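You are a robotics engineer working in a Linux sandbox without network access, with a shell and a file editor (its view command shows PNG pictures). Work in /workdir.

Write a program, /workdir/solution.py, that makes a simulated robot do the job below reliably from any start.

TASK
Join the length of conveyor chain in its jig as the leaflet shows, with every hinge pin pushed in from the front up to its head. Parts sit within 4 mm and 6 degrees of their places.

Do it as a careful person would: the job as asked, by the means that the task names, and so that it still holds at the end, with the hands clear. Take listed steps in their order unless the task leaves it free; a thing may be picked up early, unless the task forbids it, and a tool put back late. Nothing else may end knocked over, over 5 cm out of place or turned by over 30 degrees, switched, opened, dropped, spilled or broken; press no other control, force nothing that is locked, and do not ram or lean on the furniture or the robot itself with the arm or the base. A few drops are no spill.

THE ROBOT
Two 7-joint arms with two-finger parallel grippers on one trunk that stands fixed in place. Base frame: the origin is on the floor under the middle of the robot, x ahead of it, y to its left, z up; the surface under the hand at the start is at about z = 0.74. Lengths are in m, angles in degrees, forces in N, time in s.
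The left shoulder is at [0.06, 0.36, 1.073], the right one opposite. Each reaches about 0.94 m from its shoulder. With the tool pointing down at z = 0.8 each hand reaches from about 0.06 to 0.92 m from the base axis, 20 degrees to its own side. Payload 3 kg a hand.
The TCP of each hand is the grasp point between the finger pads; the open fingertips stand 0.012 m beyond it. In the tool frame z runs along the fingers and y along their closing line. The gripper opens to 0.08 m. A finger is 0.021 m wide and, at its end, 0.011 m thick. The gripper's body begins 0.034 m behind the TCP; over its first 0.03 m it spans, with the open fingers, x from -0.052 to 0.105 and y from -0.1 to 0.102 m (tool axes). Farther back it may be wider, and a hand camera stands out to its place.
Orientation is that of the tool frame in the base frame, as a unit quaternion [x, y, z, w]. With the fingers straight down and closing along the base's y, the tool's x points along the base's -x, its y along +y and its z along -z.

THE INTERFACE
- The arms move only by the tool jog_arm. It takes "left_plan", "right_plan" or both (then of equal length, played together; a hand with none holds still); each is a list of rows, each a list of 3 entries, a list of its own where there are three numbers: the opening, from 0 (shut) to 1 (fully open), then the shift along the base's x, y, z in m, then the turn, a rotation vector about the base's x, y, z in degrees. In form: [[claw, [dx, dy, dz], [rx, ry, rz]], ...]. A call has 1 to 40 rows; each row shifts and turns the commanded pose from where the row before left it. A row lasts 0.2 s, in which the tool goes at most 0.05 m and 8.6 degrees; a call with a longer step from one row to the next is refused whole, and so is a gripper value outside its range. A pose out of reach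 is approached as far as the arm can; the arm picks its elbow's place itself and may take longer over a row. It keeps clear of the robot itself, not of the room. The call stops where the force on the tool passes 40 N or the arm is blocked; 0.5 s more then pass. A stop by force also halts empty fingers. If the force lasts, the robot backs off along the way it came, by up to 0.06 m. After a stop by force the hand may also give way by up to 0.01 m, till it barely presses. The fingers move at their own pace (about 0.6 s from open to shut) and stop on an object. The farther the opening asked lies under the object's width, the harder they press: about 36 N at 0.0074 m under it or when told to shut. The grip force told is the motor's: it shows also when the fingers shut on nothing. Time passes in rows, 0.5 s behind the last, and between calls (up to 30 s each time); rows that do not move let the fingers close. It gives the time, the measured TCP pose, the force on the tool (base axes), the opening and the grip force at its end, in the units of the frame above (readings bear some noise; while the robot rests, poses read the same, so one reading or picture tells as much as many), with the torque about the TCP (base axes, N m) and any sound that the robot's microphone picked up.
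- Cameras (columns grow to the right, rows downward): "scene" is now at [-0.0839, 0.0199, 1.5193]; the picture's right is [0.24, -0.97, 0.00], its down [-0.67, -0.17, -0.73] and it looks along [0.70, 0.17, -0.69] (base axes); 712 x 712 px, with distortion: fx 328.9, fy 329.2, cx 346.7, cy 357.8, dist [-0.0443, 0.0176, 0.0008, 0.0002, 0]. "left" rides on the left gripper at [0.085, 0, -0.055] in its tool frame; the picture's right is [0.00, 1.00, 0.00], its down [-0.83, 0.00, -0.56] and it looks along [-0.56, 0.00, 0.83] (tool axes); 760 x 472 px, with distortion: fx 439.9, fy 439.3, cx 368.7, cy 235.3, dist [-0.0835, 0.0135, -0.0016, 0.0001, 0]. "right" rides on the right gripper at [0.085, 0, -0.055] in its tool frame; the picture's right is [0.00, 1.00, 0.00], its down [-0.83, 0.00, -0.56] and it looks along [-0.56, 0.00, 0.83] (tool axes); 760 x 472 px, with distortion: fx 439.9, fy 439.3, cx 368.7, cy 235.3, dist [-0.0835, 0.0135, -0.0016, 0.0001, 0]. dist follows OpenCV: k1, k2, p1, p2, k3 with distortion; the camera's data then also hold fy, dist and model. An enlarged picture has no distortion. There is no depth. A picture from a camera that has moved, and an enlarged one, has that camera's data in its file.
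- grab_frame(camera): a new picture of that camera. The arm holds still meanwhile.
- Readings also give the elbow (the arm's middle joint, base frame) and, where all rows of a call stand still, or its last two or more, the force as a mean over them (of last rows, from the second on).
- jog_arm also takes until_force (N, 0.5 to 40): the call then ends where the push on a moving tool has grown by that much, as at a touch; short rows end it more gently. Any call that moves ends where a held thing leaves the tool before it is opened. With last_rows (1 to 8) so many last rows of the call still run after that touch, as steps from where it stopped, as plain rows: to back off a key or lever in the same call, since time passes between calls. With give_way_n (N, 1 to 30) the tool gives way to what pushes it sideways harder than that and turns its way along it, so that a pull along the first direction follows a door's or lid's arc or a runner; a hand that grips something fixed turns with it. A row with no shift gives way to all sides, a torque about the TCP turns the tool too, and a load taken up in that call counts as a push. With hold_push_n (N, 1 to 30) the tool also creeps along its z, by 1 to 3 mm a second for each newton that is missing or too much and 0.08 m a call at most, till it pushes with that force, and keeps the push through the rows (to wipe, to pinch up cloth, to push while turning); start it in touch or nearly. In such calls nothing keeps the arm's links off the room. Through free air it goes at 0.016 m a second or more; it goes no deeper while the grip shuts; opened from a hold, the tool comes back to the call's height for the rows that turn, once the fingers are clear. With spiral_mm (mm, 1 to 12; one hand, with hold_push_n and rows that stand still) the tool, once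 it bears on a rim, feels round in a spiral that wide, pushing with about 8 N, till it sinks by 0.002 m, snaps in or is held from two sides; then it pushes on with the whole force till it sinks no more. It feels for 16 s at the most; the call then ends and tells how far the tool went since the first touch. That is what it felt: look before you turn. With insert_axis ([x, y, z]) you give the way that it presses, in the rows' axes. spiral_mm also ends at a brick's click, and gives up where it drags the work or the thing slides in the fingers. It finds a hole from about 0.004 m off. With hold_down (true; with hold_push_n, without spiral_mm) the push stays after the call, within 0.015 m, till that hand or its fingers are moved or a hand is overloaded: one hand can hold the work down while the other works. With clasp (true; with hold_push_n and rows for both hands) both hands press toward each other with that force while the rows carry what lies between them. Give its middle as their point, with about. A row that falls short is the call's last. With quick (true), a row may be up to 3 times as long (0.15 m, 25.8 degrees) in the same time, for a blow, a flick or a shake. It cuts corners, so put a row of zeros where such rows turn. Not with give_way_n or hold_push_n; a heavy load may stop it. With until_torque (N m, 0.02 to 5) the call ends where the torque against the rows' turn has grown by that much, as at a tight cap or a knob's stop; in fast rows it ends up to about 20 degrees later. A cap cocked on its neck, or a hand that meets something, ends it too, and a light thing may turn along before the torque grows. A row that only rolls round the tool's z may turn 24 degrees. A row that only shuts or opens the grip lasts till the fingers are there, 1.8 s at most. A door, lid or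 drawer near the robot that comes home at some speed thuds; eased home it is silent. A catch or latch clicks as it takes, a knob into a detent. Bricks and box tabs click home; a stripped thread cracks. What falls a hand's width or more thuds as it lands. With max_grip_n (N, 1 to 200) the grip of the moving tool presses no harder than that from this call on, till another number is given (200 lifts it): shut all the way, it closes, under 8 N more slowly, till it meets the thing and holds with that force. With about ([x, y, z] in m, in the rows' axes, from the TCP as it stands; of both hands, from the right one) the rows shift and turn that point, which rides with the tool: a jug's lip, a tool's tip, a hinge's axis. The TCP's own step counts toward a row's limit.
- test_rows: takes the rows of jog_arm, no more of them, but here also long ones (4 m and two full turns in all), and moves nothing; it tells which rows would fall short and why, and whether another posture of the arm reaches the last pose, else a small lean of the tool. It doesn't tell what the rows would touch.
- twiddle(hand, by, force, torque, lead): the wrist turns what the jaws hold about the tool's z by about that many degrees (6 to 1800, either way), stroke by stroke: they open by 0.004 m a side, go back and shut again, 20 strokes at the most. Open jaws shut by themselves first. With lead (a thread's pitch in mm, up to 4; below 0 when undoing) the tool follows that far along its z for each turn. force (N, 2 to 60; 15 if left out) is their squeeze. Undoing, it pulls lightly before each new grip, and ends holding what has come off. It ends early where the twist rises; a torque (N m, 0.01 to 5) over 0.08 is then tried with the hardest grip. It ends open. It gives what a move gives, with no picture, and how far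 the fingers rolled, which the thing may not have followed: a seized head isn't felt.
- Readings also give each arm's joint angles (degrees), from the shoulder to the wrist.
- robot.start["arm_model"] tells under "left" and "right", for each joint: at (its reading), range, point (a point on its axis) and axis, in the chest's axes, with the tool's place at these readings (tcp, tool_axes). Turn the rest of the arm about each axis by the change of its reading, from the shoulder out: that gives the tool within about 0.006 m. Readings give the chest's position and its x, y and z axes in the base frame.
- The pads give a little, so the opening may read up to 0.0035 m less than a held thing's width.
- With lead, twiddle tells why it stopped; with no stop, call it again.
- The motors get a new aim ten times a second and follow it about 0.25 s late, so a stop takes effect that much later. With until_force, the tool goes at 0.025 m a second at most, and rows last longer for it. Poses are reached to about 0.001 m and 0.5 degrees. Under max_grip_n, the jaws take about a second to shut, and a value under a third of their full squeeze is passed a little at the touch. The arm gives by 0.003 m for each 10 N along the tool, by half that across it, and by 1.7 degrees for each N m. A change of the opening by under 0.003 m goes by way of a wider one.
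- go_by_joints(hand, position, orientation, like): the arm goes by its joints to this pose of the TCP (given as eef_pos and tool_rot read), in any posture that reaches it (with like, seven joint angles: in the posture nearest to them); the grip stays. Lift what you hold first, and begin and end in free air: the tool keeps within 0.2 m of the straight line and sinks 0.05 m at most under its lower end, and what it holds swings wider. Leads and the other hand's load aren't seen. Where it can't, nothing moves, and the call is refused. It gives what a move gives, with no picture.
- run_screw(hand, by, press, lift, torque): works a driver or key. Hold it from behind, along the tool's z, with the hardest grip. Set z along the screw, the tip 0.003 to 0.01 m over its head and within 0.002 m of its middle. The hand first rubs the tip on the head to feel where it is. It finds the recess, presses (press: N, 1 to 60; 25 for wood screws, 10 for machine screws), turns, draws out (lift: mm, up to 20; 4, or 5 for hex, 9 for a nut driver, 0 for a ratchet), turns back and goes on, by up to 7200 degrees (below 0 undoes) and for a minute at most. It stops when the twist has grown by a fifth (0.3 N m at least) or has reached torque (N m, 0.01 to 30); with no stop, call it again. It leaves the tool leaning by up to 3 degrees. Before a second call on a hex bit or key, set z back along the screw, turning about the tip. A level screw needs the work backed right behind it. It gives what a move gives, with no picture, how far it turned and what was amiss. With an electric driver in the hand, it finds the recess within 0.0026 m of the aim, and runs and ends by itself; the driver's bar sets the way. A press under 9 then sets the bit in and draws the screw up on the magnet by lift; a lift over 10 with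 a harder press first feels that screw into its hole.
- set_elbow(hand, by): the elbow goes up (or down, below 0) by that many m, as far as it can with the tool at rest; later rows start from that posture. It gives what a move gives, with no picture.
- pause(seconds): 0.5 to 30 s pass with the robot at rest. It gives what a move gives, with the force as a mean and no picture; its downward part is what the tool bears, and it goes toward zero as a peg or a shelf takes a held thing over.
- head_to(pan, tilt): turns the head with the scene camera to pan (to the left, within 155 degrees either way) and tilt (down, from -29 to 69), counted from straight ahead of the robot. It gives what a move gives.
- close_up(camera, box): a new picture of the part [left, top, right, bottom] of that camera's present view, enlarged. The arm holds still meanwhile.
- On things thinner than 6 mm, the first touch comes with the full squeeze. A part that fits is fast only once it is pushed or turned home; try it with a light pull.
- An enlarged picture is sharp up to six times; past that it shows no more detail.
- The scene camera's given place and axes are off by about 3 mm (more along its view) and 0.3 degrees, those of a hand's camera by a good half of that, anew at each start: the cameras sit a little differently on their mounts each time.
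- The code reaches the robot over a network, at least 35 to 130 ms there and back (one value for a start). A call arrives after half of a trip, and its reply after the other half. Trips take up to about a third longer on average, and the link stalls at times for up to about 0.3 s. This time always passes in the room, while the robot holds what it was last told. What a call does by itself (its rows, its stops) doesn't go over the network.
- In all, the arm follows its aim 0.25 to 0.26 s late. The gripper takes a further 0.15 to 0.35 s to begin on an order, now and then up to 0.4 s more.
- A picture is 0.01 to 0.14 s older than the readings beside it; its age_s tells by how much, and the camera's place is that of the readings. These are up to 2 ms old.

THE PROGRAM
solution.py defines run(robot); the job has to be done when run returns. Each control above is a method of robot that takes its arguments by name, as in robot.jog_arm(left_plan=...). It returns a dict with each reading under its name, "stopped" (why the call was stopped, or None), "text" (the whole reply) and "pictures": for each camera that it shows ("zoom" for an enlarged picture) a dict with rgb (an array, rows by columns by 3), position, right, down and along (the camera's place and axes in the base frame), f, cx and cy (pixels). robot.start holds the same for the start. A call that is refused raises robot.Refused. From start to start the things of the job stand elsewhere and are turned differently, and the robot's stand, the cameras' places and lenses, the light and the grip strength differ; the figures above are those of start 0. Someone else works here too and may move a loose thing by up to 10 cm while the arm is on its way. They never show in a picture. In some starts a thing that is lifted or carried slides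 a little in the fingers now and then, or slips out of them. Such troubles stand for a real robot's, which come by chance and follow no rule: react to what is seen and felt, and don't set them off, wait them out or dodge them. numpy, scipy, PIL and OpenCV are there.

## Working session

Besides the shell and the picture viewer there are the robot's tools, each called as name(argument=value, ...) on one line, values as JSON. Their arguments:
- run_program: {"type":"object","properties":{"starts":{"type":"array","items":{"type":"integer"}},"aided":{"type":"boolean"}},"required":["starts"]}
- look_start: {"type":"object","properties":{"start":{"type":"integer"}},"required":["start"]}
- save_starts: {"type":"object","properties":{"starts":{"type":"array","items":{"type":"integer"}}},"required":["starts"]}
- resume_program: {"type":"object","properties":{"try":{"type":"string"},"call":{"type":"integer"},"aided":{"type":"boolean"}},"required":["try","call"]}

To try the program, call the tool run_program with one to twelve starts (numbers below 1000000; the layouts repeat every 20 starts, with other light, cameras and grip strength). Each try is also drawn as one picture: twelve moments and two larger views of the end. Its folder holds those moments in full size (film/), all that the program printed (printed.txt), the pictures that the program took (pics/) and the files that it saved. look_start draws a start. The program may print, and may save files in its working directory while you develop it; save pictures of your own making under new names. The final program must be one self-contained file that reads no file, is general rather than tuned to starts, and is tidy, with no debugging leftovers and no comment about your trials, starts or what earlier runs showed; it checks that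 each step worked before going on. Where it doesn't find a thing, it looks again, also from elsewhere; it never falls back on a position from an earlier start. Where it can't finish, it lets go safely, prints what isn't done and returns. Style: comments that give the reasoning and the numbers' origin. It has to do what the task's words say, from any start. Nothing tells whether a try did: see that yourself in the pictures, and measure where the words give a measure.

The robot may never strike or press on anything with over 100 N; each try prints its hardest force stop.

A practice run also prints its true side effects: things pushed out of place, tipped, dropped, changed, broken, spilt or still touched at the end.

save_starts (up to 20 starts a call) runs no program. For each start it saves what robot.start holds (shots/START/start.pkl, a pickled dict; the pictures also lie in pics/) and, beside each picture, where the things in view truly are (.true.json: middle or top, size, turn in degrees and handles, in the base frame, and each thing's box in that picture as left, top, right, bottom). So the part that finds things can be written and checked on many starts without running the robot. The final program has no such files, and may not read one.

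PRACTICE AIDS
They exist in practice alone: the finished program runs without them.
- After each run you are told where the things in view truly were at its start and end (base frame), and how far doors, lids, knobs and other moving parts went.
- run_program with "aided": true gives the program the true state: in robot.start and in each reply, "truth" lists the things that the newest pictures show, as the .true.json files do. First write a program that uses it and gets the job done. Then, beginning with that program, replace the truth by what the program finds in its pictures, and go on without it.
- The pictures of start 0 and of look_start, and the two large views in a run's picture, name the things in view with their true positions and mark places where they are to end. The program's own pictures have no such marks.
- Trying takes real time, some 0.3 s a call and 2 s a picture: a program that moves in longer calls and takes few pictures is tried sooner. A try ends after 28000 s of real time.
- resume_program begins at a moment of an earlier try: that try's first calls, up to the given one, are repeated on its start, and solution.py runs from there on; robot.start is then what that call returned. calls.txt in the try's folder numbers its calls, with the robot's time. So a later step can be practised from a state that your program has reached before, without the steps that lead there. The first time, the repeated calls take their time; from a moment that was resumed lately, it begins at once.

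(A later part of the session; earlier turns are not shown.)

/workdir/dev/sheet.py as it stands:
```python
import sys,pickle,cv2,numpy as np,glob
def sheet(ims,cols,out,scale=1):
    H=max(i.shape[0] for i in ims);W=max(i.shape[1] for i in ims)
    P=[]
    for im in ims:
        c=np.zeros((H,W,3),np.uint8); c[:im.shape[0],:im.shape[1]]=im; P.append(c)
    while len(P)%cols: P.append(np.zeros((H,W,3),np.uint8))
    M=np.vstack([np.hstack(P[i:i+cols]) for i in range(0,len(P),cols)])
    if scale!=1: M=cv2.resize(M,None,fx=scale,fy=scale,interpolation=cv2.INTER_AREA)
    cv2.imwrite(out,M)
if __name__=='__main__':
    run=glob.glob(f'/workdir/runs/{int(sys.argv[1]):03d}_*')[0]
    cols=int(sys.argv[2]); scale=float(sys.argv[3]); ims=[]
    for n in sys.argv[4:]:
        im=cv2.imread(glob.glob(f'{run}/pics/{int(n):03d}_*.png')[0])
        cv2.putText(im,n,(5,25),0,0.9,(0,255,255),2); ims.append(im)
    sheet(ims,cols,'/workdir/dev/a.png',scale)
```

run_program(starts=[30,31,32,33,34,35,36,37,38,39], aided=true)

```text
start 30: the program ran to its end; ended at 8 s after 8 calls; force stops 0; side effects: none; picture: runs/006_start30/film.png
truly, at the start (base frame, m): plain link middle [0.373, 0.199, 0.748], turned -146.0 degrees; flight link middle [0.688, 0.216, 0.762], turned -106.0 degrees; plain link middle [0.539, 0.312, 0.748], turned -170.0 degrees; plain link middle [0.601, 0.23, 0.748], turned -87.0 degrees; plain link middle [0.627, 0.056, 0.748], turned 21.0 degrees; flight link middle [0.672, 0.38, 0.762], turned 16.0 degrees; plain link middle [0.629, -0.122, 0.748], turned 41.0 degrees; plain link middle [0.353, -0.004, 0.748], turned 63.0 degrees; hinge pin middle [0.602, -0.21, 0.763], turned -90.0 degrees; hinge pin middle [0.602,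 -0.24, 0.763], turned -90.0 degrees; hinge pin middle [0.602, -0.269, 0.763], turned -90.0 degrees; hinge pin middle [0.602, -0.3, 0.763], turned -90.0 degrees; hinge pin middle [0.602, -0.329, 0.763], turned -90.0 degrees; hinge pin middle [0.602, -0.36, 0.763], turned -90.0 degrees; hinge pin middle [0.602, -0.389, 0.763], turned -90.0 degrees; chain leaflet middle [0.815, -0.08, 0.873], turned -91.0 degrees
truly, at the end (base frame, m): plain link middle [0.373, 0.199, 0.748], turned -146.0 degrees; flight link middle [0.688, 0.216, 0.762], turned -106.0 degrees; plain link middle [0.539, 0.312, 0.748], turned -170.0 degrees; plain link middle [0.601, 0.23, 0.748], turned -87.0 degrees; plain link middle [0.627, 0.056, 0.748], turned 21.0 degrees; flight link middle [0.672, 0.38, 0.762], turned 16.0 degrees; plain link middle [0.629, -0.122, 0.748], turned 41.0 degrees; plain link middle [0.353, -0.004, 0.748], turned 63.0 degrees; hinge pin middle [0.602, -0.21, 0.763], turned -90.0 degrees; hinge pin middle [0.602, -0.24, 0.763], turned -90.0 degrees; hinge pin middle [0.602, -0.269, 0.763], turned -90.0 degrees; hinge pin middle [0.602, -0.3, 0.763], turned -90.0 degrees; hinge pin middle [0.602, -0.329, 0.763], turned -90.0 degrees; hinge pin middle [0.602, -0.36, 0.763], turned -90.0 degrees; hinge pin middle [0.602, -0.389, 0.763], turned -90.0 degrees
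left move err [-1.1  0.   1.2] [-0.36 -0.3   0.04] [-22.8, -25.4, -26.5, 140.5, -11.9, 63.1, 9.7] [-0.2, -0.3, 0.0] [-0.433, 0.901, -0.004, 0.001]
right move err [2.8 2.  1. ] [ 0.3  -0.17  0.03] [-31.0, -25.1, -25.2, 140.5, -11.4, 63.0, 9.9] [0.4, 0.1, 0.7] [0.49, 0.872, 0.003, 0.0]

start 31: the program ran to its end; ended at 8 s after 8 calls; force stops 0; side effects: none; picture: runs/006_start31/film.png
truly, at the start (base frame, m): plain link middle [0.817, 0.294, 0.748], turned 0.0 degrees; flight link middle [0.757, 0.162, 0.762], turned 37.0 degrees; plain link middle [0.492, 0.215, 0.748], turned 113.0 degrees; plain link middle [0.63, 0.472, 0.748], turned 157.0 degrees; plain link middle [0.539, 0.607, 0.748], turned -143.0 degrees; flight link middle [0.529, 0.324, 0.762], turned -23.0 degrees; plain link middle [0.606, -0.25, 0.748], turned 153.0 degrees; plain link middle [0.511, 0.048, 0.748], turned 145.0 degrees; hinge pin middle [0.752, -0.06, 0.763], turned -90.0 degrees; hinge pin middle [0.752, -0.09, 0.763], turned -90.0 degrees; hinge pin middle [0.752, -0.119, 0.763], turned -90.0 degrees; hinge pin middle [0.752, -0.15, 0.763], turned -90.0 degrees; hinge pin middle [0.752, -0.179, 0.763], turned -90.0 degrees; hinge pin middle [0.752, -0.21, 0.763], turned -90.0 degrees; hinge pin middle [0.752, -0.239, 0.763], turned -90.0 degrees
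truly, at the end (base frame, m): plain link middle [0.817, 0.294, 0.748], turned 0.0 degrees; flight link middle [0.757, 0.162, 0.762], turned 37.0 degrees; plain link middle [0.492, 0.215, 0.748], turned 113.0 degrees; plain link middle [0.63, 0.472, 0.748], turned 157.0 degrees; plain link middle [0.539, 0.607, 0.748], turned -143.0 degrees; flight link middle [0.529, 0.324, 0.762], turned -23.0 degrees; plain link middle [0.606, -0.25, 0.748], turned 153.0 degrees; plain link middle [0.511, 0.048, 0.748], turned 145.0 degrees; hinge pin middle [0.752, -0.06, 0.763], turned -90.0 degrees; hinge pin middle [0.752, -0.09, 0.763], turned -90.0 degrees; hinge pin middle [0.752, -0.119, 0.763], turned -90.0 degrees; hinge pin middle [0.752, -0.15, 0.763], turned -90.0 degrees; hinge pin middle [0.752, -0.179, 0.763], turned -90.0 degrees; hinge pin middle [0.752, -0.21, 0.763], turned -90.0 degrees; hinge pin middle [0.752, -0.239, 0.763], turned -90.0 degrees
left move err [2.6 0.2 0.4] [ 0.13  0.22 -0.07] [-35.4, -25.5, -28.1, 140.3, -13.4, 63.2, 11.2] [0.8, 0.0, 0.5] [-0.547, 0.837, 0.002, -0.001]
right move err [ 0.4 -1.3  3.2] [ 0.06 -0.15  0.06] [-20.5, -24.3, -21.5, 140.3, -9.5, 62.7, 7.8] [0.2, 0.3, 0.8] [0.371, 0.929, 0.001, 0.001]

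start 32: the program ran to its end; ended at 7 s after 8 calls; force stops 0; side effects: none; picture: runs/006_start32/film.png
truly, at the start (base frame, m): plain link middle [0.485, -0.341, 0.748], turned -6.0 degrees; flight link middle [0.789, -0.341, 0.762], turned 115.0 degrees; plain link middle [0.711, -0.196, 0.748], turned -147.0 degrees; plain link middle [0.79, -0.074, 0.748], turned 101.0 degrees; plain link middle [0.914, -0.307, 0.748], turned 132.0 degrees; flight link middle [0.612, -0.23, 0.762], turned 0.0 degrees; plain link middle [0.701, -0.419, 0.748], turned -163.0 degrees; plain link middle [0.62, -0.498, 0.748], turned 29.0 degrees; hinge pin middle [0.489, -0.645, 0.763], turned -135.0 degrees; hinge pin middle [0.468, -0.667, 0.763], turned -135.0 degrees; hinge pin middle [0.447, -0.687, 0.763], turned -135.0 degrees; hinge pin middle [0.425, -0.709, 0.763], turned -135.0 degrees; hinge pin middle [0.405, -0.729, 0.763], turned -135.0 degrees; hinge pin middle [0.383, -0.751, 0.763], turned -135.0 degrees; hinge pin middle [0.362, -0.772, 0.763], turned -135.0 degrees
truly, at the end (base frame, m): plain link middle [0.485, -0.341, 0.748], turned -6.0 degrees; flight link middle [0.789, -0.341, 0.762], turned 115.0 degrees; plain link middle [0.711, -0.196, 0.748], turned -147.0 degrees; plain link middle [0.79, -0.074, 0.748], turned 101.0 degrees; plain link middle [0.914, -0.307, 0.748], turned 132.0 degrees; flight link middle [0.612, -0.23, 0.762], turned 0.0 degrees; plain link middle [0.701, -0.419, 0.748], turned -163.0 degrees; plain link middle [0.62, -0.498, 0.748], turned 29.0 degrees; hinge pin middle [0.489, -0.645, 0.763], turned -135.0 degrees; hinge pin middle [0.468, -0.667, 0.763], turned -135.0 degrees;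 hinge pin middle [0.447, -0.687, 0.763], turned -135.0 degrees; hinge pin middle [0.425, -0.709, 0.763], turned -135.0 degrees; hinge pin middle [0.405, -0.729, 0.763], turned -135.0 degrees; hinge pin middle [0.383, -0.751, 0.763], turned -135.0 degrees; hinge pin middle [0.362, -0.772, 0.763], turned -135.0 degrees
left move err [ 1.8  1.6 -1.5] [0.11 0.03 0.12] [11.0, -27.0, -34.6, 140.1, -16.9, 63.7, 13.8] [0.1, 0.7, 0.2] [-0.232, 0.973, 0.001, 0.0]
right move err [ 0.6 -0.9  0.9] [-0.07 -0.25 -0.05] [-56.5, -24.8, -24.8, 140.5, -11.2, 62.7, 9.4] [-0.4, 0.2, -0.1] [0.665, 0.747, 0.001, 0.002]

start 33: the program ran to its end; ended at 7 s after 8 calls; force stops 0; side effects: none; picture: runs/006_start33/film.png
truly, at the start (base frame, m): plain link middle [0.476, 0.34, 0.748], turned 71.0 degrees; flight link middle [0.607, 0.334, 0.762], turned 112.0 degrees; plain link middle [0.416, 0.454, 0.748], turned -74.0 degrees; plain link middle [0.435, 0.178, 0.748], turned 33.0 degrees; plain link middle [0.633, 0.249, 0.748], turned -3.0 degrees; flight link middle [0.846, 0.281, 0.762], turned -30.0 degrees; plain link middle [0.461, 0.032, 0.748], turned 179.0 degrees; plain link middle [0.622, -0.004, 0.748], turned 75.0 degrees; hinge pin middle [0.652, -0.111, 0.763], turned -90.0 degrees; hinge pin middle [0.652, -0.141, 0.763], turned -90.0 degrees; hinge pin middle [0.652, -0.169, 0.763], turned -90.0 degrees; hinge pin middle [0.652, -0.201, 0.763], turned -90.0 degrees; hinge pin middle [0.652, -0.229, 0.763], turned -90.0 degrees; hinge pin middle [0.652, -0.261, 0.763], turned -90.0 degrees; hinge pin middle [0.652, -0.289, 0.763], turned -90.0 degrees; chain leaflet middle [0.872, -0.03, 0.873], turned -88.0 degrees
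truly, at the end (base frame, m): plain link middle [0.476, 0.34, 0.748], turned 71.0 degrees; flight link middle [0.607, 0.334, 0.762], turned 112.0 degrees; plain link middle [0.416, 0.454, 0.748], turned -74.0 degrees; plain link middle [0.435, 0.178, 0.748], turned 33.0 degrees; plain link middle [0.633, 0.249, 0.748], turned -3.0 degrees; flight link middle [0.846, 0.281, 0.762], turned -30.0 degrees; plain link middle [0.461, 0.032, 0.748], turned 179.0 degrees; plain link middle [0.622, -0.004, 0.748], turned 75.0 degrees; hinge pin middle [0.652, -0.111, 0.763], turned -90.0 degrees; hinge pin middle [0.652, -0.141, 0.763], turned -90.0 degrees; hinge pin middle [0.652, -0.169, 0.763], turned -90.0 degrees; hinge pin middle [0.652, -0.201, 0.763], turned -90.0 degrees; hinge pin middle [0.652, -0.229, 0.763], turned -90.0 degrees; hinge pin middle [0.652, -0.261, 0.763], turned -90.0 degrees; hinge pin middle [0.652, -0.289, 0.763], turned -90.0 degrees
left move err [-2.   0.8  0.6] [ 0.    0.   -0.17] [-29.1, -27.3, -33.2, 140.4, -16.3, 63.9, 13.0] [0.3, 0.0, -0.8] [-0.537, 0.844, 0.0, 0.0]
right move err [-0.2 -2.6  0.8] [-0.17  0.19 -0.02] [-22.6, -23.9, -20.8, 140.3, -9.5, 62.5, 7.6] [-0.6, 0.4, 0.1] [0.382, 0.924, -0.002, -0.001]

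start 34: the program ran to its end; ended at 9 s after 8 calls; force stops 0; side effects: none; picture: runs/006_start34/film.png
truly, at the start (base frame, m): plain link middle [0.471, 0.495, 0.748], turned -176.0 degrees; flight link middle [0.819, 0.371, 0.762], turned -91.0 degrees; plain link middle [0.394, 0.396, 0.748], turned 160.0 degrees; plain link middle [0.422, 0.291, 0.748], turned -62.0 degrees; plain link middle [0.728, 0.195, 0.748], turned -102.0 degrees; flight link middle [0.518, 0.397, 0.762], turned 131.0 degrees; plain link middle [0.711, 0.079, 0.748], turned -11.0 degrees; plain link middle [0.436, 0.2, 0.748], turned -4.0 degrees; hinge pin middle [0.652, -0.11, 0.763], turned -90.0 degrees; hinge pin middle [0.652, -0.14, 0.763], turned -90.0 degrees; hinge pin middle [0.652, -0.169, 0.763], turned -90.0 degrees; hinge pin middle [0.652, -0.2, 0.763], turned -90.0 degrees; hinge pin middle [0.652, -0.229, 0.763], turned -90.0 degrees; hinge pin middle [0.652, -0.26, 0.763], turned -90.0 degrees; hinge pin middle [0.652, -0.289, 0.763], turned -90.0 degrees; chain leaflet middle [0.885, -0.039, 0.873], turned -87.0 degrees
truly, at the end (base frame, m): plain link middle [0.471, 0.495, 0.748], turned -176.0 degrees; flight link middle [0.819, 0.371, 0.762], turned -91.0 degrees; plain link middle [0.394, 0.396, 0.748], turned 160.0 degrees; plain link middle [0.422, 0.291, 0.748], turned -62.0 degrees; plain link middle [0.728, 0.195, 0.748], turned -102.0 degrees; flight link middle [0.518, 0.397, 0.762], turned 131.0 degrees; plain link middle [0.711, 0.079, 0.748], turned -11.0 degrees; plain link middle [0.436, 0.2, 0.748], turned -4.0 degrees; hinge pin middle [0.652, -0.11, 0.763], turned -90.0 degrees; hinge pin middle [0.652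, -0.14, 0.763], turned -90.0 degrees; hinge pin middle [0.652, -0.169, 0.763], turned -90.0 degrees; hinge pin middle [0.652, -0.2, 0.763], turned -90.0 degrees; hinge pin middle [0.652, -0.229, 0.763], turned -90.0 degrees; hinge pin middle [0.652, -0.26, 0.763], turned -90.0 degrees; hinge pin middle [0.652, -0.289, 0.763], turned -90.0 degrees
left move err [ 1.4 -1.6  0.1] [-0.06  0.1   0.15] [-36.5, -25.4, -26.1, 140.7, -12.2, 63.0, 10.5] [-0.6, -0.1, 0.6] [-0.539, 0.842, 0.0, -0.001]
right move err [-0.   0.9 -0.8] [-0.19 -0.17  0.13] [-17.3, -25.3, -25.4, 141.0, -12.0, 62.4, 9.8] [0.1, 0.3, 0.4] [0.381, 0.925, -0.001, 0.002]

start 35: the program ran to its end; ended at 8 s after 8 calls; force stops 0; side effects: none; picture: runs/006_start35/film.png
truly, at the start (base frame, m): plain link middle [0.82, 0.325, 0.748], turned -81.0 degrees; flight link middle [0.813, 0.021, 0.762], turned -19.0 degrees; plain link middle [0.49, 0.433, 0.748], turned -21.0 degrees; plain link middle [0.768, 0.104, 0.748], turned -85.0 degrees; plain link middle [0.551, 0.291, 0.748], turned -179.0 degrees; flight link middle [0.544, 0.122, 0.762], turned 26.0 degrees; plain link middle [0.519, -0.179, 0.748], turned 51.0 degrees; plain link middle [0.519, -0.003, 0.748], turned 78.0 degrees; hinge pin middle [0.752, -0.111, 0.763], turned -90.0 degrees; hinge pin middle [0.752, -0.141, 0.763], turned -90.0 degrees; hinge pin middle [0.752, -0.169, 0.763], turned -90.0 degrees; hinge pin middle [0.752, -0.201, 0.763], turned -90.0 degrees; hinge pin middle [0.752, -0.229, 0.763], turned -90.0 degrees; hinge pin middle [0.752, -0.261, 0.763], turned -90.0 degrees; hinge pin middle [0.752, -0.289, 0.763], turned -90.0 degrees
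truly, at the end (base frame, m): plain link middle [0.82, 0.325, 0.748], turned -81.0 degrees; flight link middle [0.813, 0.021, 0.762], turned -19.0 degrees; plain link middle [0.49, 0.433, 0.748], turned -21.0 degrees; plain link middle [0.768, 0.104, 0.748], turned -85.0 degrees; plain link middle [0.551, 0.291, 0.748], turned -179.0 degrees; flight link middle [0.544, 0.122, 0.762], turned 26.0 degrees; plain link middle [0.519, -0.179, 0.748], turned 51.0 degrees; plain link middle [0.519, -0.003, 0.748], turned 78.0 degrees; hinge pin middle [0.752, -0.111, 0.763], turned -90.0 degrees; hinge pin middle [0.752, -0.141, 0.763], turned -90.0 degrees; hinge pin middle [0.752, -0.169, 0.763], turned -90.0 degrees; hinge pin middle [0.752, -0.201, 0.763], turned -90.0 degrees; hinge pin middle [0.752, -0.229, 0.763], turned -90.0 degrees; hinge pin middle [0.752, -0.261, 0.763], turned -90.0 degrees; hinge pin middle [0.752, -0.289, 0.763], turned -90.0 degrees
left move err [-0.9  2.4 -1.5] [-0.06  0.1   0.12] [-28.7, -26.6, -32.9, 140.2, -15.7, 63.5, 12.8] [-0.3, 1.2, 0.0] [-0.533, 0.846, 0.0, -0.001]
right move err [-1.7 -0.8 -0.9] [ 0.17 -0.19  0.16] [-18.8, -25.1, -25.1, 140.8, -11.4, 62.6, 8.9] [0.3, 0.0, 0.4] [0.387, 0.922, 0.002, 0.001]

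start 36: the program ran to its end; ended at 8 s after 8 calls; force stops 0; side effects: none; picture: runs/006_start36/film.png
truly, at the start (base frame, m): plain link middle [0.544, 0.189, 0.748], turned 103.0 degrees; flight link middle [0.541, 0.298, 0.762], turned -34.0 degrees; plain link middle [0.528, 0.449, 0.748], turned -133.0 degrees; plain link middle [0.719, 0.334, 0.748], turned -86.0 degrees; plain link middle [0.904, 0.333, 0.748], turned -146.0 degrees; flight link middle [0.754, 0.182, 0.762], turned 70.0 degrees; plain link middle [0.749, 0.042, 0.748], turned 38.0 degrees; plain link middle [0.505, 0.092, 0.748], turned 71.0 degrees; hinge pin middle [0.752, -0.111, 0.763], turned -90.0 degrees; hinge pin middle [0.752, -0.141, 0.763], turned -90.0 degrees; hinge pin middle [0.752, -0.169, 0.763], turned -90.0 degrees; hinge pin middle [0.752, -0.201, 0.763], turned -90.0 degrees; hinge pin middle [0.752, -0.229, 0.763], turned -90.0 degrees; hinge pin middle [0.752, -0.261, 0.763], turned -90.0 degrees; hinge pin middle [0.752, -0.289, 0.763], turned -90.0 degrees
truly, at the end (base frame, m): plain link middle [0.544, 0.189, 0.748], turned 103.0 degrees; flight link middle [0.541, 0.298, 0.762], turned -34.0 degrees; plain link middle [0.528, 0.449, 0.748], turned -133.0 degrees; plain link middle [0.719, 0.334, 0.748], turned -86.0 degrees; plain link middle [0.904, 0.333, 0.748], turned -146.0 degrees; flight link middle [0.754, 0.182, 0.762], turned 70.0 degrees; plain link middle [0.749, 0.042, 0.748], turned 38.0 degrees; plain link middle [0.505, 0.092, 0.748], turned 71.0 degrees; hinge pin middle [0.752, -0.111, 0.763], turned -90.0 degrees; hinge pin middle [0.752, -0.141, 0.763], turned -90.0 degrees; hinge pin middle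 [0.752, -0.169, 0.763], turned -90.0 degrees; hinge pin middle [0.752, -0.201, 0.763], turned -90.0 degrees; hinge pin middle [0.752, -0.229, 0.763], turned -90.0 degrees; hinge pin middle [0.752, -0.261, 0.763], turned -90.0 degrees; hinge pin middle [0.752, -0.289, 0.763], turned -90.0 degrees
left move err [-3.  -2.1  3.4] [ 0.16 -0.04 -0.02] [-32.2, -26.0, -24.9, 140.9, -11.9, 63.3, 9.7] [-0.7, 0.3, -0.5] [-0.493, 0.87, 0.001, 0.001]
right move err [2.6 0.  0.3] [-0.05 -0.1  -0.28] [-26.4, -24.2, -22.4, 140.5, -10.1, 62.3, 8.8] [0.3, 0.9, -0.1] [0.432, 0.902, 0.0, 0.001]

start 37: the program ran to its end; ended at 8 s after 8 calls; force stops 0; side effects: none; picture: runs/006_start37/film.png
truly, at the start (base frame, m): plain link middle [0.416, 0.2, 0.748], turned -45.0 degrees; flight link middle [0.633, 0.328, 0.762], turned -89.0 degrees; plain link middle [0.425, 0.288, 0.748], turned 88.0 degrees; plain link middle [0.628, 0.197, 0.748], turned -98.0 degrees; plain link middle [0.613, -0.03, 0.748], turned -87.0 degrees; flight link middle [0.411, 0.438, 0.762], turned -129.0 degrees; plain link middle [0.41, 0.025, 0.748], turned -155.0 degrees; plain link middle [0.645, 0.074, 0.748], turned -21.0 degrees; hinge pin middle [0.652, -0.16, 0.763], turned -90.0 degrees; hinge pin middle [0.652, -0.19, 0.763], turned -90.0 degrees; hinge pin middle [0.652, -0.219, 0.763], turned -90.0 degrees; hinge pin middle [0.652, -0.25, 0.763], turned -90.0 degrees; hinge pin middle [0.652, -0.279, 0.763], turned -90.0 degrees; hinge pin middle [0.652, -0.31, 0.763], turned -90.0 degrees; hinge pin middle [0.652, -0.339, 0.763], turned -90.0 degrees; chain leaflet middle [0.841, 0.106, 0.873], turned -89.0 degrees
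truly, at the end (base frame, m): plain link middle [0.416, 0.2, 0.748], turned -45.0 degrees; flight link middle [0.633, 0.328, 0.762], turned -89.0 degrees; plain link middle [0.425, 0.288, 0.748], turned 88.0 degrees; plain link middle [0.628, 0.197, 0.748], turned -98.0 degrees; plain link middle [0.613, -0.03, 0.748], turned -87.0 degrees; flight link middle [0.411, 0.438, 0.762], turned -129.0 degrees; plain link middle [0.41, 0.025, 0.748], turned -155.0 degrees; plain link middle [0.645, 0.074, 0.748], turned -21.0 degrees; hinge pin middle [0.652, -0.16, 0.763], turned -90.0 degrees; hinge pin middle [0.652, -0.19, 0.763], turned -90.0 degrees; hinge pin middle [0.652, -0.219, 0.763], turned -90.0 degrees; hinge pin middle [0.652, -0.25, 0.763], turned -90.0 degrees; hinge pin middle [0.652, -0.279, 0.763], turned -90.0 degrees; hinge pin middle [0.652, -0.31, 0.763], turned -90.0 degrees; hinge pin middle [0.652, -0.339, 0.763], turned -90.0 degrees
left move err [ 0.1  0.1 -2.2] [ 0.06 -0.1  -0.1 ] [-25.7, -27.6, -34.8, 140.7, -17.1, 63.5, 13.9] [0.4, 0.0, -0.4] [-0.526, 0.85, 0.0, 0.001]
right move err [-0.7 -0.2  0.1] [ 0.11 -0.05 -0.27] [-22.2, -24.5, -22.5, 140.7, -10.1, 62.5, 8.5] [0.2, -0.3, -0.3] [0.396, 0.918, 0.001, 0.0]

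start 38: the program ran to its end; ended at 9 s after 8 calls; force stops 0; side effects: none; picture: runs/006_start38/film.png
truly, at the start (base frame, m): plain link middle [0.437, 0.154, 0.748], turned 42.0 degrees; flight link middle [0.762, 0.13, 0.762], turned 174.0 degrees; plain link middle [0.557, 0.358, 0.748], turned -66.0 degrees; plain link middle [0.579, 0.232, 0.748], turned -76.0 degrees; plain link middle [0.413, -0.078, 0.748], turned 174.0 degrees; flight link middle [0.661, 0.298, 0.762], turned 4.0 degrees; plain link middle [0.651, -0.125, 0.748], turned 154.0 degrees; plain link middle [0.475, 0.051, 0.748], turned 19.0 degrees; hinge pin middle [0.652, -0.21, 0.763], turned -90.0 degrees; hinge pin middle [0.652, -0.24, 0.763], turned -90.0 degrees; hinge pin middle [0.652, -0.269, 0.763], turned -90.0 degrees; hinge pin middle [0.652, -0.3, 0.763], turned -90.0 degrees; hinge pin middle [0.652, -0.329, 0.763], turned -90.0 degrees; hinge pin middle [0.652, -0.36, 0.763], turned -90.0 degrees; hinge pin middle [0.652, -0.389, 0.763], turned -90.0 degrees; chain leaflet middle [0.872, -0.141, 0.873], turned -101.0 degrees
truly, at the end (base frame, m): plain link middle [0.437, 0.154, 0.748], turned 42.0 degrees; flight link middle [0.762, 0.13, 0.762], turned 174.0 degrees; plain link middle [0.557, 0.358, 0.748], turned -66.0 degrees; plain link middle [0.579, 0.232, 0.748], turned -76.0 degrees; plain link middle [0.413, -0.078, 0.748], turned 174.0 degrees; flight link middle [0.661, 0.298, 0.762], turned 4.0 degrees; plain link middle [0.651, -0.125, 0.748], turned 154.0 degrees; plain link middle [0.475, 0.051, 0.748], turned 19.0 degrees; hinge pin middle [0.652, -0.21, 0.763], turned -90.0 degrees; hinge pin middle [0.652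, -0.24, 0.763], turned -90.0 degrees; hinge pin middle [0.652, -0.269, 0.763], turned -90.0 degrees; hinge pin middle [0.652, -0.3, 0.763], turned -90.0 degrees; hinge pin middle [0.652, -0.329, 0.763], turned -90.0 degrees; hinge pin middle [0.652, -0.36, 0.763], turned -90.0 degrees; hinge pin middle [0.652, -0.389, 0.763], turned -90.0 degrees
left move err [ 0.5  0.3 -1.4] [ 0.1   0.05 -0.03] [-26.6, -25.0, -25.9, 140.7, -12.1, 62.5, 10.0] [0.0, 0.6, -0.3] [-0.459, 0.888, 0.001, 0.0]
right move err [ 0.8  0.6 -0.8] [-0.15  0.21 -0.24] [-29.8, -24.6, -23.3, 140.8, -10.9, 62.5, 9.4] [-0.3, 0.1, -1.5] [0.466, 0.885, -0.002, -0.001]

start 39: the program ran to its end; ended at 7 s after 8 calls; force stops 0; side effects: none; picture: runs/006_start39/film.png
truly, at the start (base frame, m): plain link middle [0.504, 0.226, 0.748], turned -96.0 degrees; flight link middle [0.736, 0.29, 0.762], turned 2.0 degrees; plain link middle [0.627, 0.454, 0.748], turned 124.0 degrees; plain link middle [0.767, 0.028, 0.748], turned 2.0 degrees; plain link middle [0.763, 0.46, 0.748], turned 147.0 degrees; flight link middle [0.524, 0.371, 0.762], turned 35.0 degrees; plain link middle [0.56, -0.256, 0.748], turned -115.0 degrees; plain link middle [0.536, 0.091, 0.748], turned -134.0 degrees; hinge pin middle [0.752, -0.11, 0.763], turned -90.0 degrees; hinge pin middle [0.752, -0.14, 0.763], turned -90.0 degrees; hinge pin middle [0.752, -0.169, 0.763], turned -90.0 degrees; hinge pin middle [0.752, -0.2, 0.763], turned -90.0 degrees; hinge pin middle [0.752, -0.229, 0.763], turned -90.0 degrees; hinge pin middle [0.752, -0.26, 0.763], turned -90.0 degrees; hinge pin middle [0.752, -0.289, 0.763], turned -90.0 degrees
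truly, at the end (base frame, m): plain link middle [0.504, 0.226, 0.748], turned -96.0 degrees; flight link middle [0.736, 0.29, 0.762], turned 2.0 degrees; plain link middle [0.627, 0.454, 0.748], turned 124.0 degrees; plain link middle [0.767, 0.028, 0.748], turned 2.0 degrees; plain link middle [0.763, 0.46, 0.748], turned 147.0 degrees; flight link middle [0.524, 0.371, 0.762], turned 35.0 degrees; plain link middle [0.56, -0.256, 0.748], turned -115.0 degrees; plain link middle [0.536, 0.091, 0.748], turned -134.0 degrees; hinge pin middle [0.752, -0.11, 0.763], turned -90.0 degrees; hinge pin middle [0.752, -0.14, 0.763], turned -90.0 degrees; hinge pin middle [0.752, -0.169, 0.763], turned -90.0 degrees; hinge pin middle [0.752, -0.2, 0.763], turned -90.0 degrees; hinge pin middle [0.752, -0.229, 0.763], turned -90.0 degrees; hinge pin middle [0.752, -0.26, 0.763], turned -90.0 degrees; hinge pin middle [0.752, -0.289, 0.763], turned -90.0 degrees
left move err [-0.6  0.4  0.3] [-0.1  -0.06 -0.15] [-23.8, -26.7, -31.8, 140.5, -15.2, 63.5, 12.2] [0.0, 0.3, 0.5] [-0.486, 0.874, -0.001, 0.0]
right move err [-1.1 -0.2 -1. ] [0.41 0.06 0.  ] [-28.2, -24.3, -22.0, 140.7, -9.7, 62.6, 7.8] [0.3, 0.3, -0.3] [0.436, 0.9, 0.003, -0.002]
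```

```bash
cd /workdir; python3 -c "
import pickle,cv2,glob,sys,numpy as np
sys.path.insert(0,'dev')
from sheet import sheet
A=[];B=[]
for s in range(20,40):
    d=glob.glob(f'runs/00[56]_start{s}')[0]
    im=pickle.load(open(d+'/snap006.pkl','rb'))['pic']['rgb'][:,:,::-1].copy()
    im=im[330:620,150:640].copy(); cv2.putText(im,str(s),(5,25),0,0.9,(0,255,255),2);A.append(im)
    if s in (20,27,32,28): 
        B.append(pickle.load(open(d+'/snap002.pkl','rb'))['pic']['rgb'][:,:,::-1])
sheet(A,4,'dev/a.png',0.8);sheet(B,2,'dev/b.png',0.8)
"
```

```text
(no output)
```

View /workdir/dev/a.png

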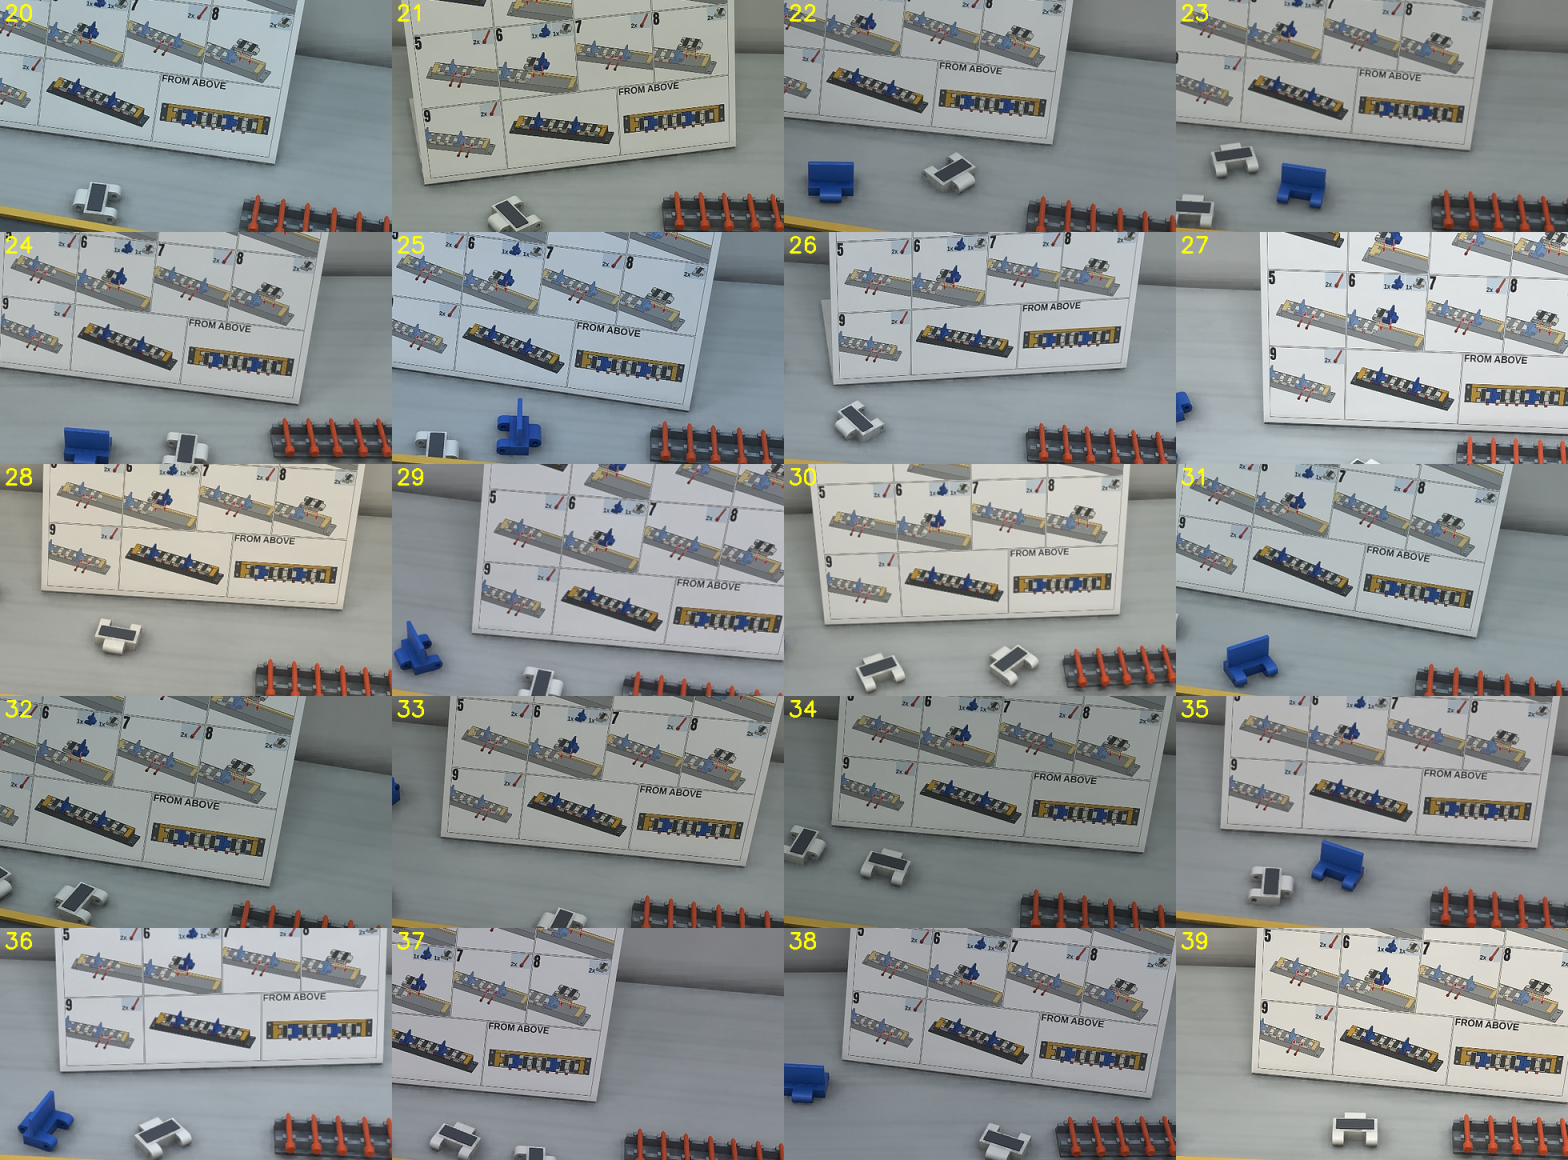

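View /workdir/dev/b.png

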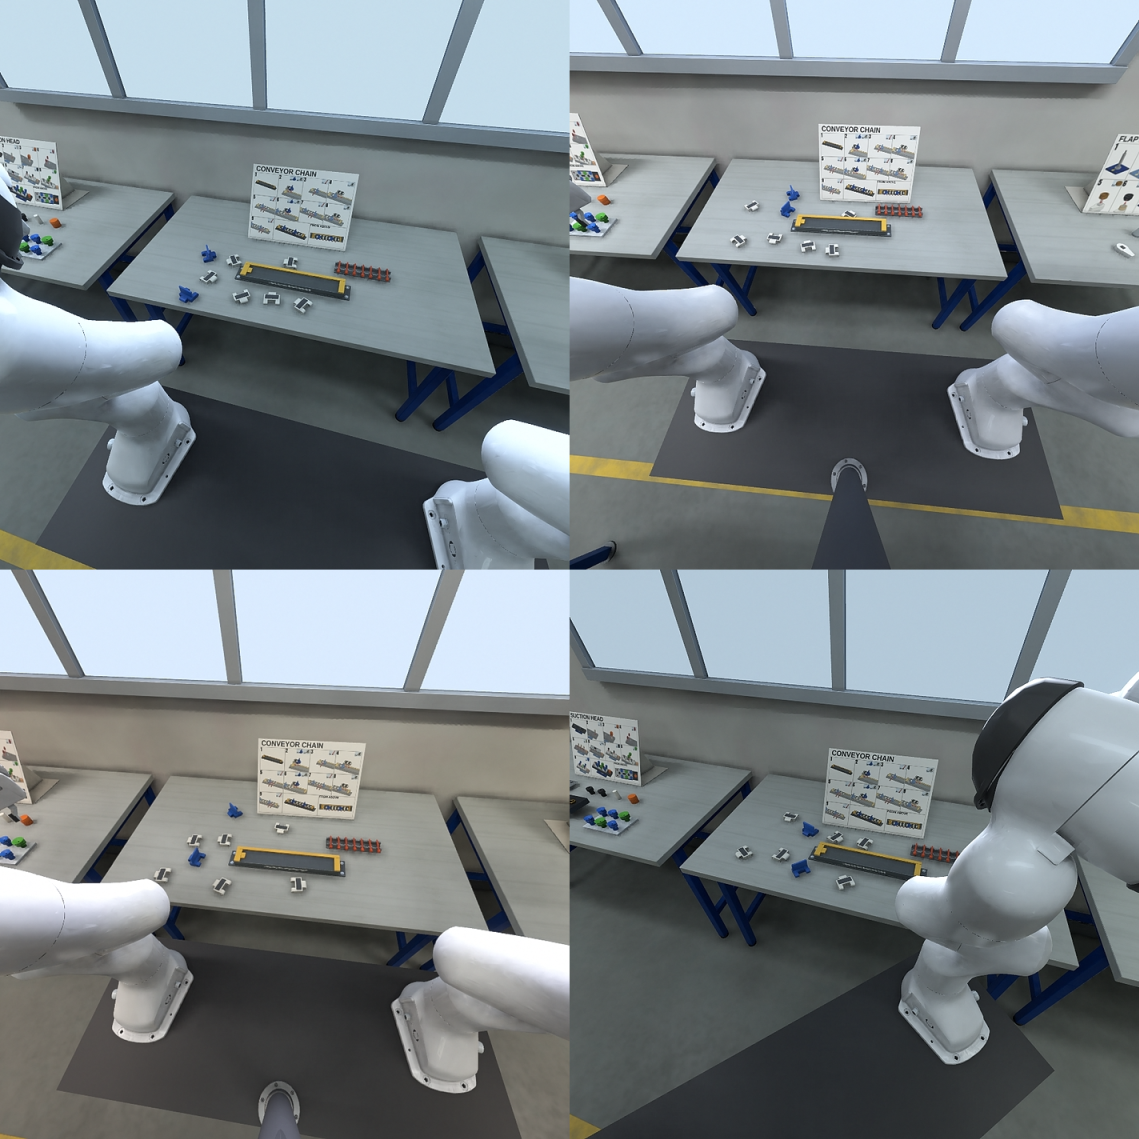

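```bash
cd /workdir && ls -la . dev runs | head -100 && cat dev/lib0.py
```

```text
.:
total 32
drwxr-xr-x  7 agent agent 4096 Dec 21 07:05 .
drwxr-xr-x 22 root  root  4096 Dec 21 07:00 ..
drwxr-xr-x  2 agent agent 4096 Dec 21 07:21 dev
drwxr-xr-x  2 agent agent 4096 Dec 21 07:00 pics
drwxr-xr-x 25 agent agent 4096 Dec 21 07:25 runs
drwxr-xr-x 22 agent agent 4096 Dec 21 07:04 shots
-rw-r--r--  1 agent agent 3147 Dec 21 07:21 solution.py
drwxr-xr-x  3 agent agent 4096 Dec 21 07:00 start0

dev:
total 14536
drwxr-xr-x 2 agent agent    4096 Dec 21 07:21 .
drwxr-xr-x 7 agent agent    4096 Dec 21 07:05 ..
-rw-r--r-- 1 agent agent 2645285 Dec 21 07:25 a.png
-rw-r--r-- 1 agent agent 1463425 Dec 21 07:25 b.png
-rw-r--r-- 1 agent agent    2017 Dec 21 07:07 exp1.py
-rw-r--r-- 1 agent agent    1363 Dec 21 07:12 exp2.py
-rw-r--r-- 1 agent agent    1044 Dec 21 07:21 exp3.py
-rw-r--r-- 1 agent agent    2103 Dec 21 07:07 lib0.py
-rw-r--r-- 1 agent agent    1100 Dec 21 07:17 m2.py
-rw-r--r-- 1 agent agent    4596 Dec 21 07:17 measure.py
-rw-r--r-- 1 agent agent     542 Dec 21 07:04 mont.py
-rw-r--r-- 1 agent agent 3115026 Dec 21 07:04 mont_left.png
-rw-r--r-- 1 agent agent 3075555 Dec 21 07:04 mont_right.png
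-rw-r--r-- 1 agent agent 4518213 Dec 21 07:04 mont_scene.png
-rw-r--r-- 1 agent agent     851 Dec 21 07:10 sheet.py
-rw-r--r-- 1 agent agent    4177 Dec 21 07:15 vis0.py
-rw-r--r-- 1 agent agent     480 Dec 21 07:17 x.npy

runs:
total 100
drwxr-xr-x 25 agent agent 4096 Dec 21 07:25 .
drwxr-xr-x  7 agent agent 4096 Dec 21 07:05 ..
drwxr-xr-x  4 agent agent 4096 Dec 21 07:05 002_start1
drwxr-xr-x  4 agent agent 4096 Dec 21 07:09 003_start1
drwxr-xr-x  4 agent agent 4096 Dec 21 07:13 004_start1
drwxr-xr-x  4 agent agent 4096 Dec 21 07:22 005_start20
drwxr-xr-x  4 agent agent 4096 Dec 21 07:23 005_start21
drwxr-xr-x  4 agent agent 4096 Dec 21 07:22 005_start22
drwxr-xr-x  4 agent agent 4096 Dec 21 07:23 005_start23
drwxr-xr-x  4 agent agent 4096 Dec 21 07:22 005_start24
drwxr-xr-x  4 agent agent 4096 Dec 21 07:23 005_start25
drwxr-xr-x  4 agent agent 4096 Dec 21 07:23 005_start26
drwxr-xr-x  4 agent agent 4096 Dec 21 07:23 005_start27
drwxr-xr-x  4 agent agent 4096 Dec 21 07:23 005_start28
drwxr-xr-x  4 agent agent 4096 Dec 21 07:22 005_start29
drwxr-xr-x  4 agent agent 4096 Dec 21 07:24 006_start30
drwxr-xr-x  4 agent agent 4096 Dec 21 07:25 006_start31
drwxr-xr-x  4 agent agent 4096 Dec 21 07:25 006_start32
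drwxr-xr-x  4 agent agent 4096 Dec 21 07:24 006_start33
drwxr-xr-x  4 agent agent 4096 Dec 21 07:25 006_start34
drwxr-xr-x  4 agent agent 4096 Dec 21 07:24 006_start35
drwxr-xr-x  4 agent agent 4096 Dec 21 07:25 006_start36
drwxr-xr-x  4 agent agent 4096 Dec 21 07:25 006_start37
drwxr-xr-x  4 agent agent 4096 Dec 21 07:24 006_start38
drwxr-xr-x  4 agent agent 4096 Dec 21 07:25 006_start39
import numpy as np, cv2, pickle
from scipy.spatial.transform import Rotation as Rot
DOWN=np.diag([-1.,1.,-1.])
def rz(a): return Rot.from_euler('z',a,degrees=True).as_matrix()
def ry(a): return Rot.from_euler('y',a,degrees=True).as_matrix()
def rx(a): return Rot.from_euler('x',a,degrees=True).as_matrix()
class Bot:
    def __init__(s,robot):
        s.r=robot; s.last=robot.start; s.open={'left':1.,'right':1.}; s.log=[]; s.n=0
    def pose(s,h):
        return np.array(s.last[h+'_eef_pos']),Rot.from_quat(s.last[h+'_tool_rot']).as_matrix()
    def jog(s,h,rows,**k):
        r=s.r.jog_arm(**{h+'_plan':rows},**k); s.last=r
        s.log.append({a:b for a,b in r.items() if a not in('pictures',)})
        if r['stopped']: print('STOP',r['stopped'])
        return r
    def move(s,h,p,R=None,claw=None,step=0.04,**k):
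        p0,R0=s.pose(h)
        if R is None: R=R0
        if claw is not None: s.open[h]=claw
        d=np.array(p)-p0; w=Rot.from_matrix(R@R0.T).as_rotvec(degrees=True)
        n=int(max(1,np.ceil(np.linalg.norm(d)/step),np.ceil(np.linalg.norm(w)/8)))
        while n>0:
            m=min(n,40); 
            r=s.jog(h,[[s.open[h],(d/n).tolist(),(w/n).tolist()]]*m,**k)
            d=d*(1-m/n); w=w*(1-m/n); n-=m
        p1,R1=s.pose(h)
        print(h,'move err',np.round((p1-p)*1000,1),np.round(Rot.from_matrix(R1@R.T).as_rotvec(degrees=True),2),r[h+'_joint angles'],r[h+'_force'],r[h+'_tool_rot'])
        return r
    def snap(s,cam,box=None,tag=''):
        r=s.r.grab_frame(camera=cam) if box is None else s.r.close_up(camera=cam,box=[int(b) for b in box])
        s.n+=1
        pic=r['pictures'][cam if box is None else 'zoom']
        pickle.dump(dict(pic=pic,state={a:b for a,b in s.last.items() if a!='pictures'},cam=cam,box=box,tag=tag,truth=r.get('truth')),open(f'snap{s.n:03d}.pkl','wb'))
        return pic
    def look_from(s,h,cam_pos,R,**k):
        return s.move(h,np.array(cam_pos)-R@np.array([0.085,0,-0.055]),R,**k)
    def look_at(s,h,target,R,dist,**k):
        al=R@np.array([-0.561,0,0.828])
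        return s.look_from(h,np.array(target)-dist*al,R,**k)
```

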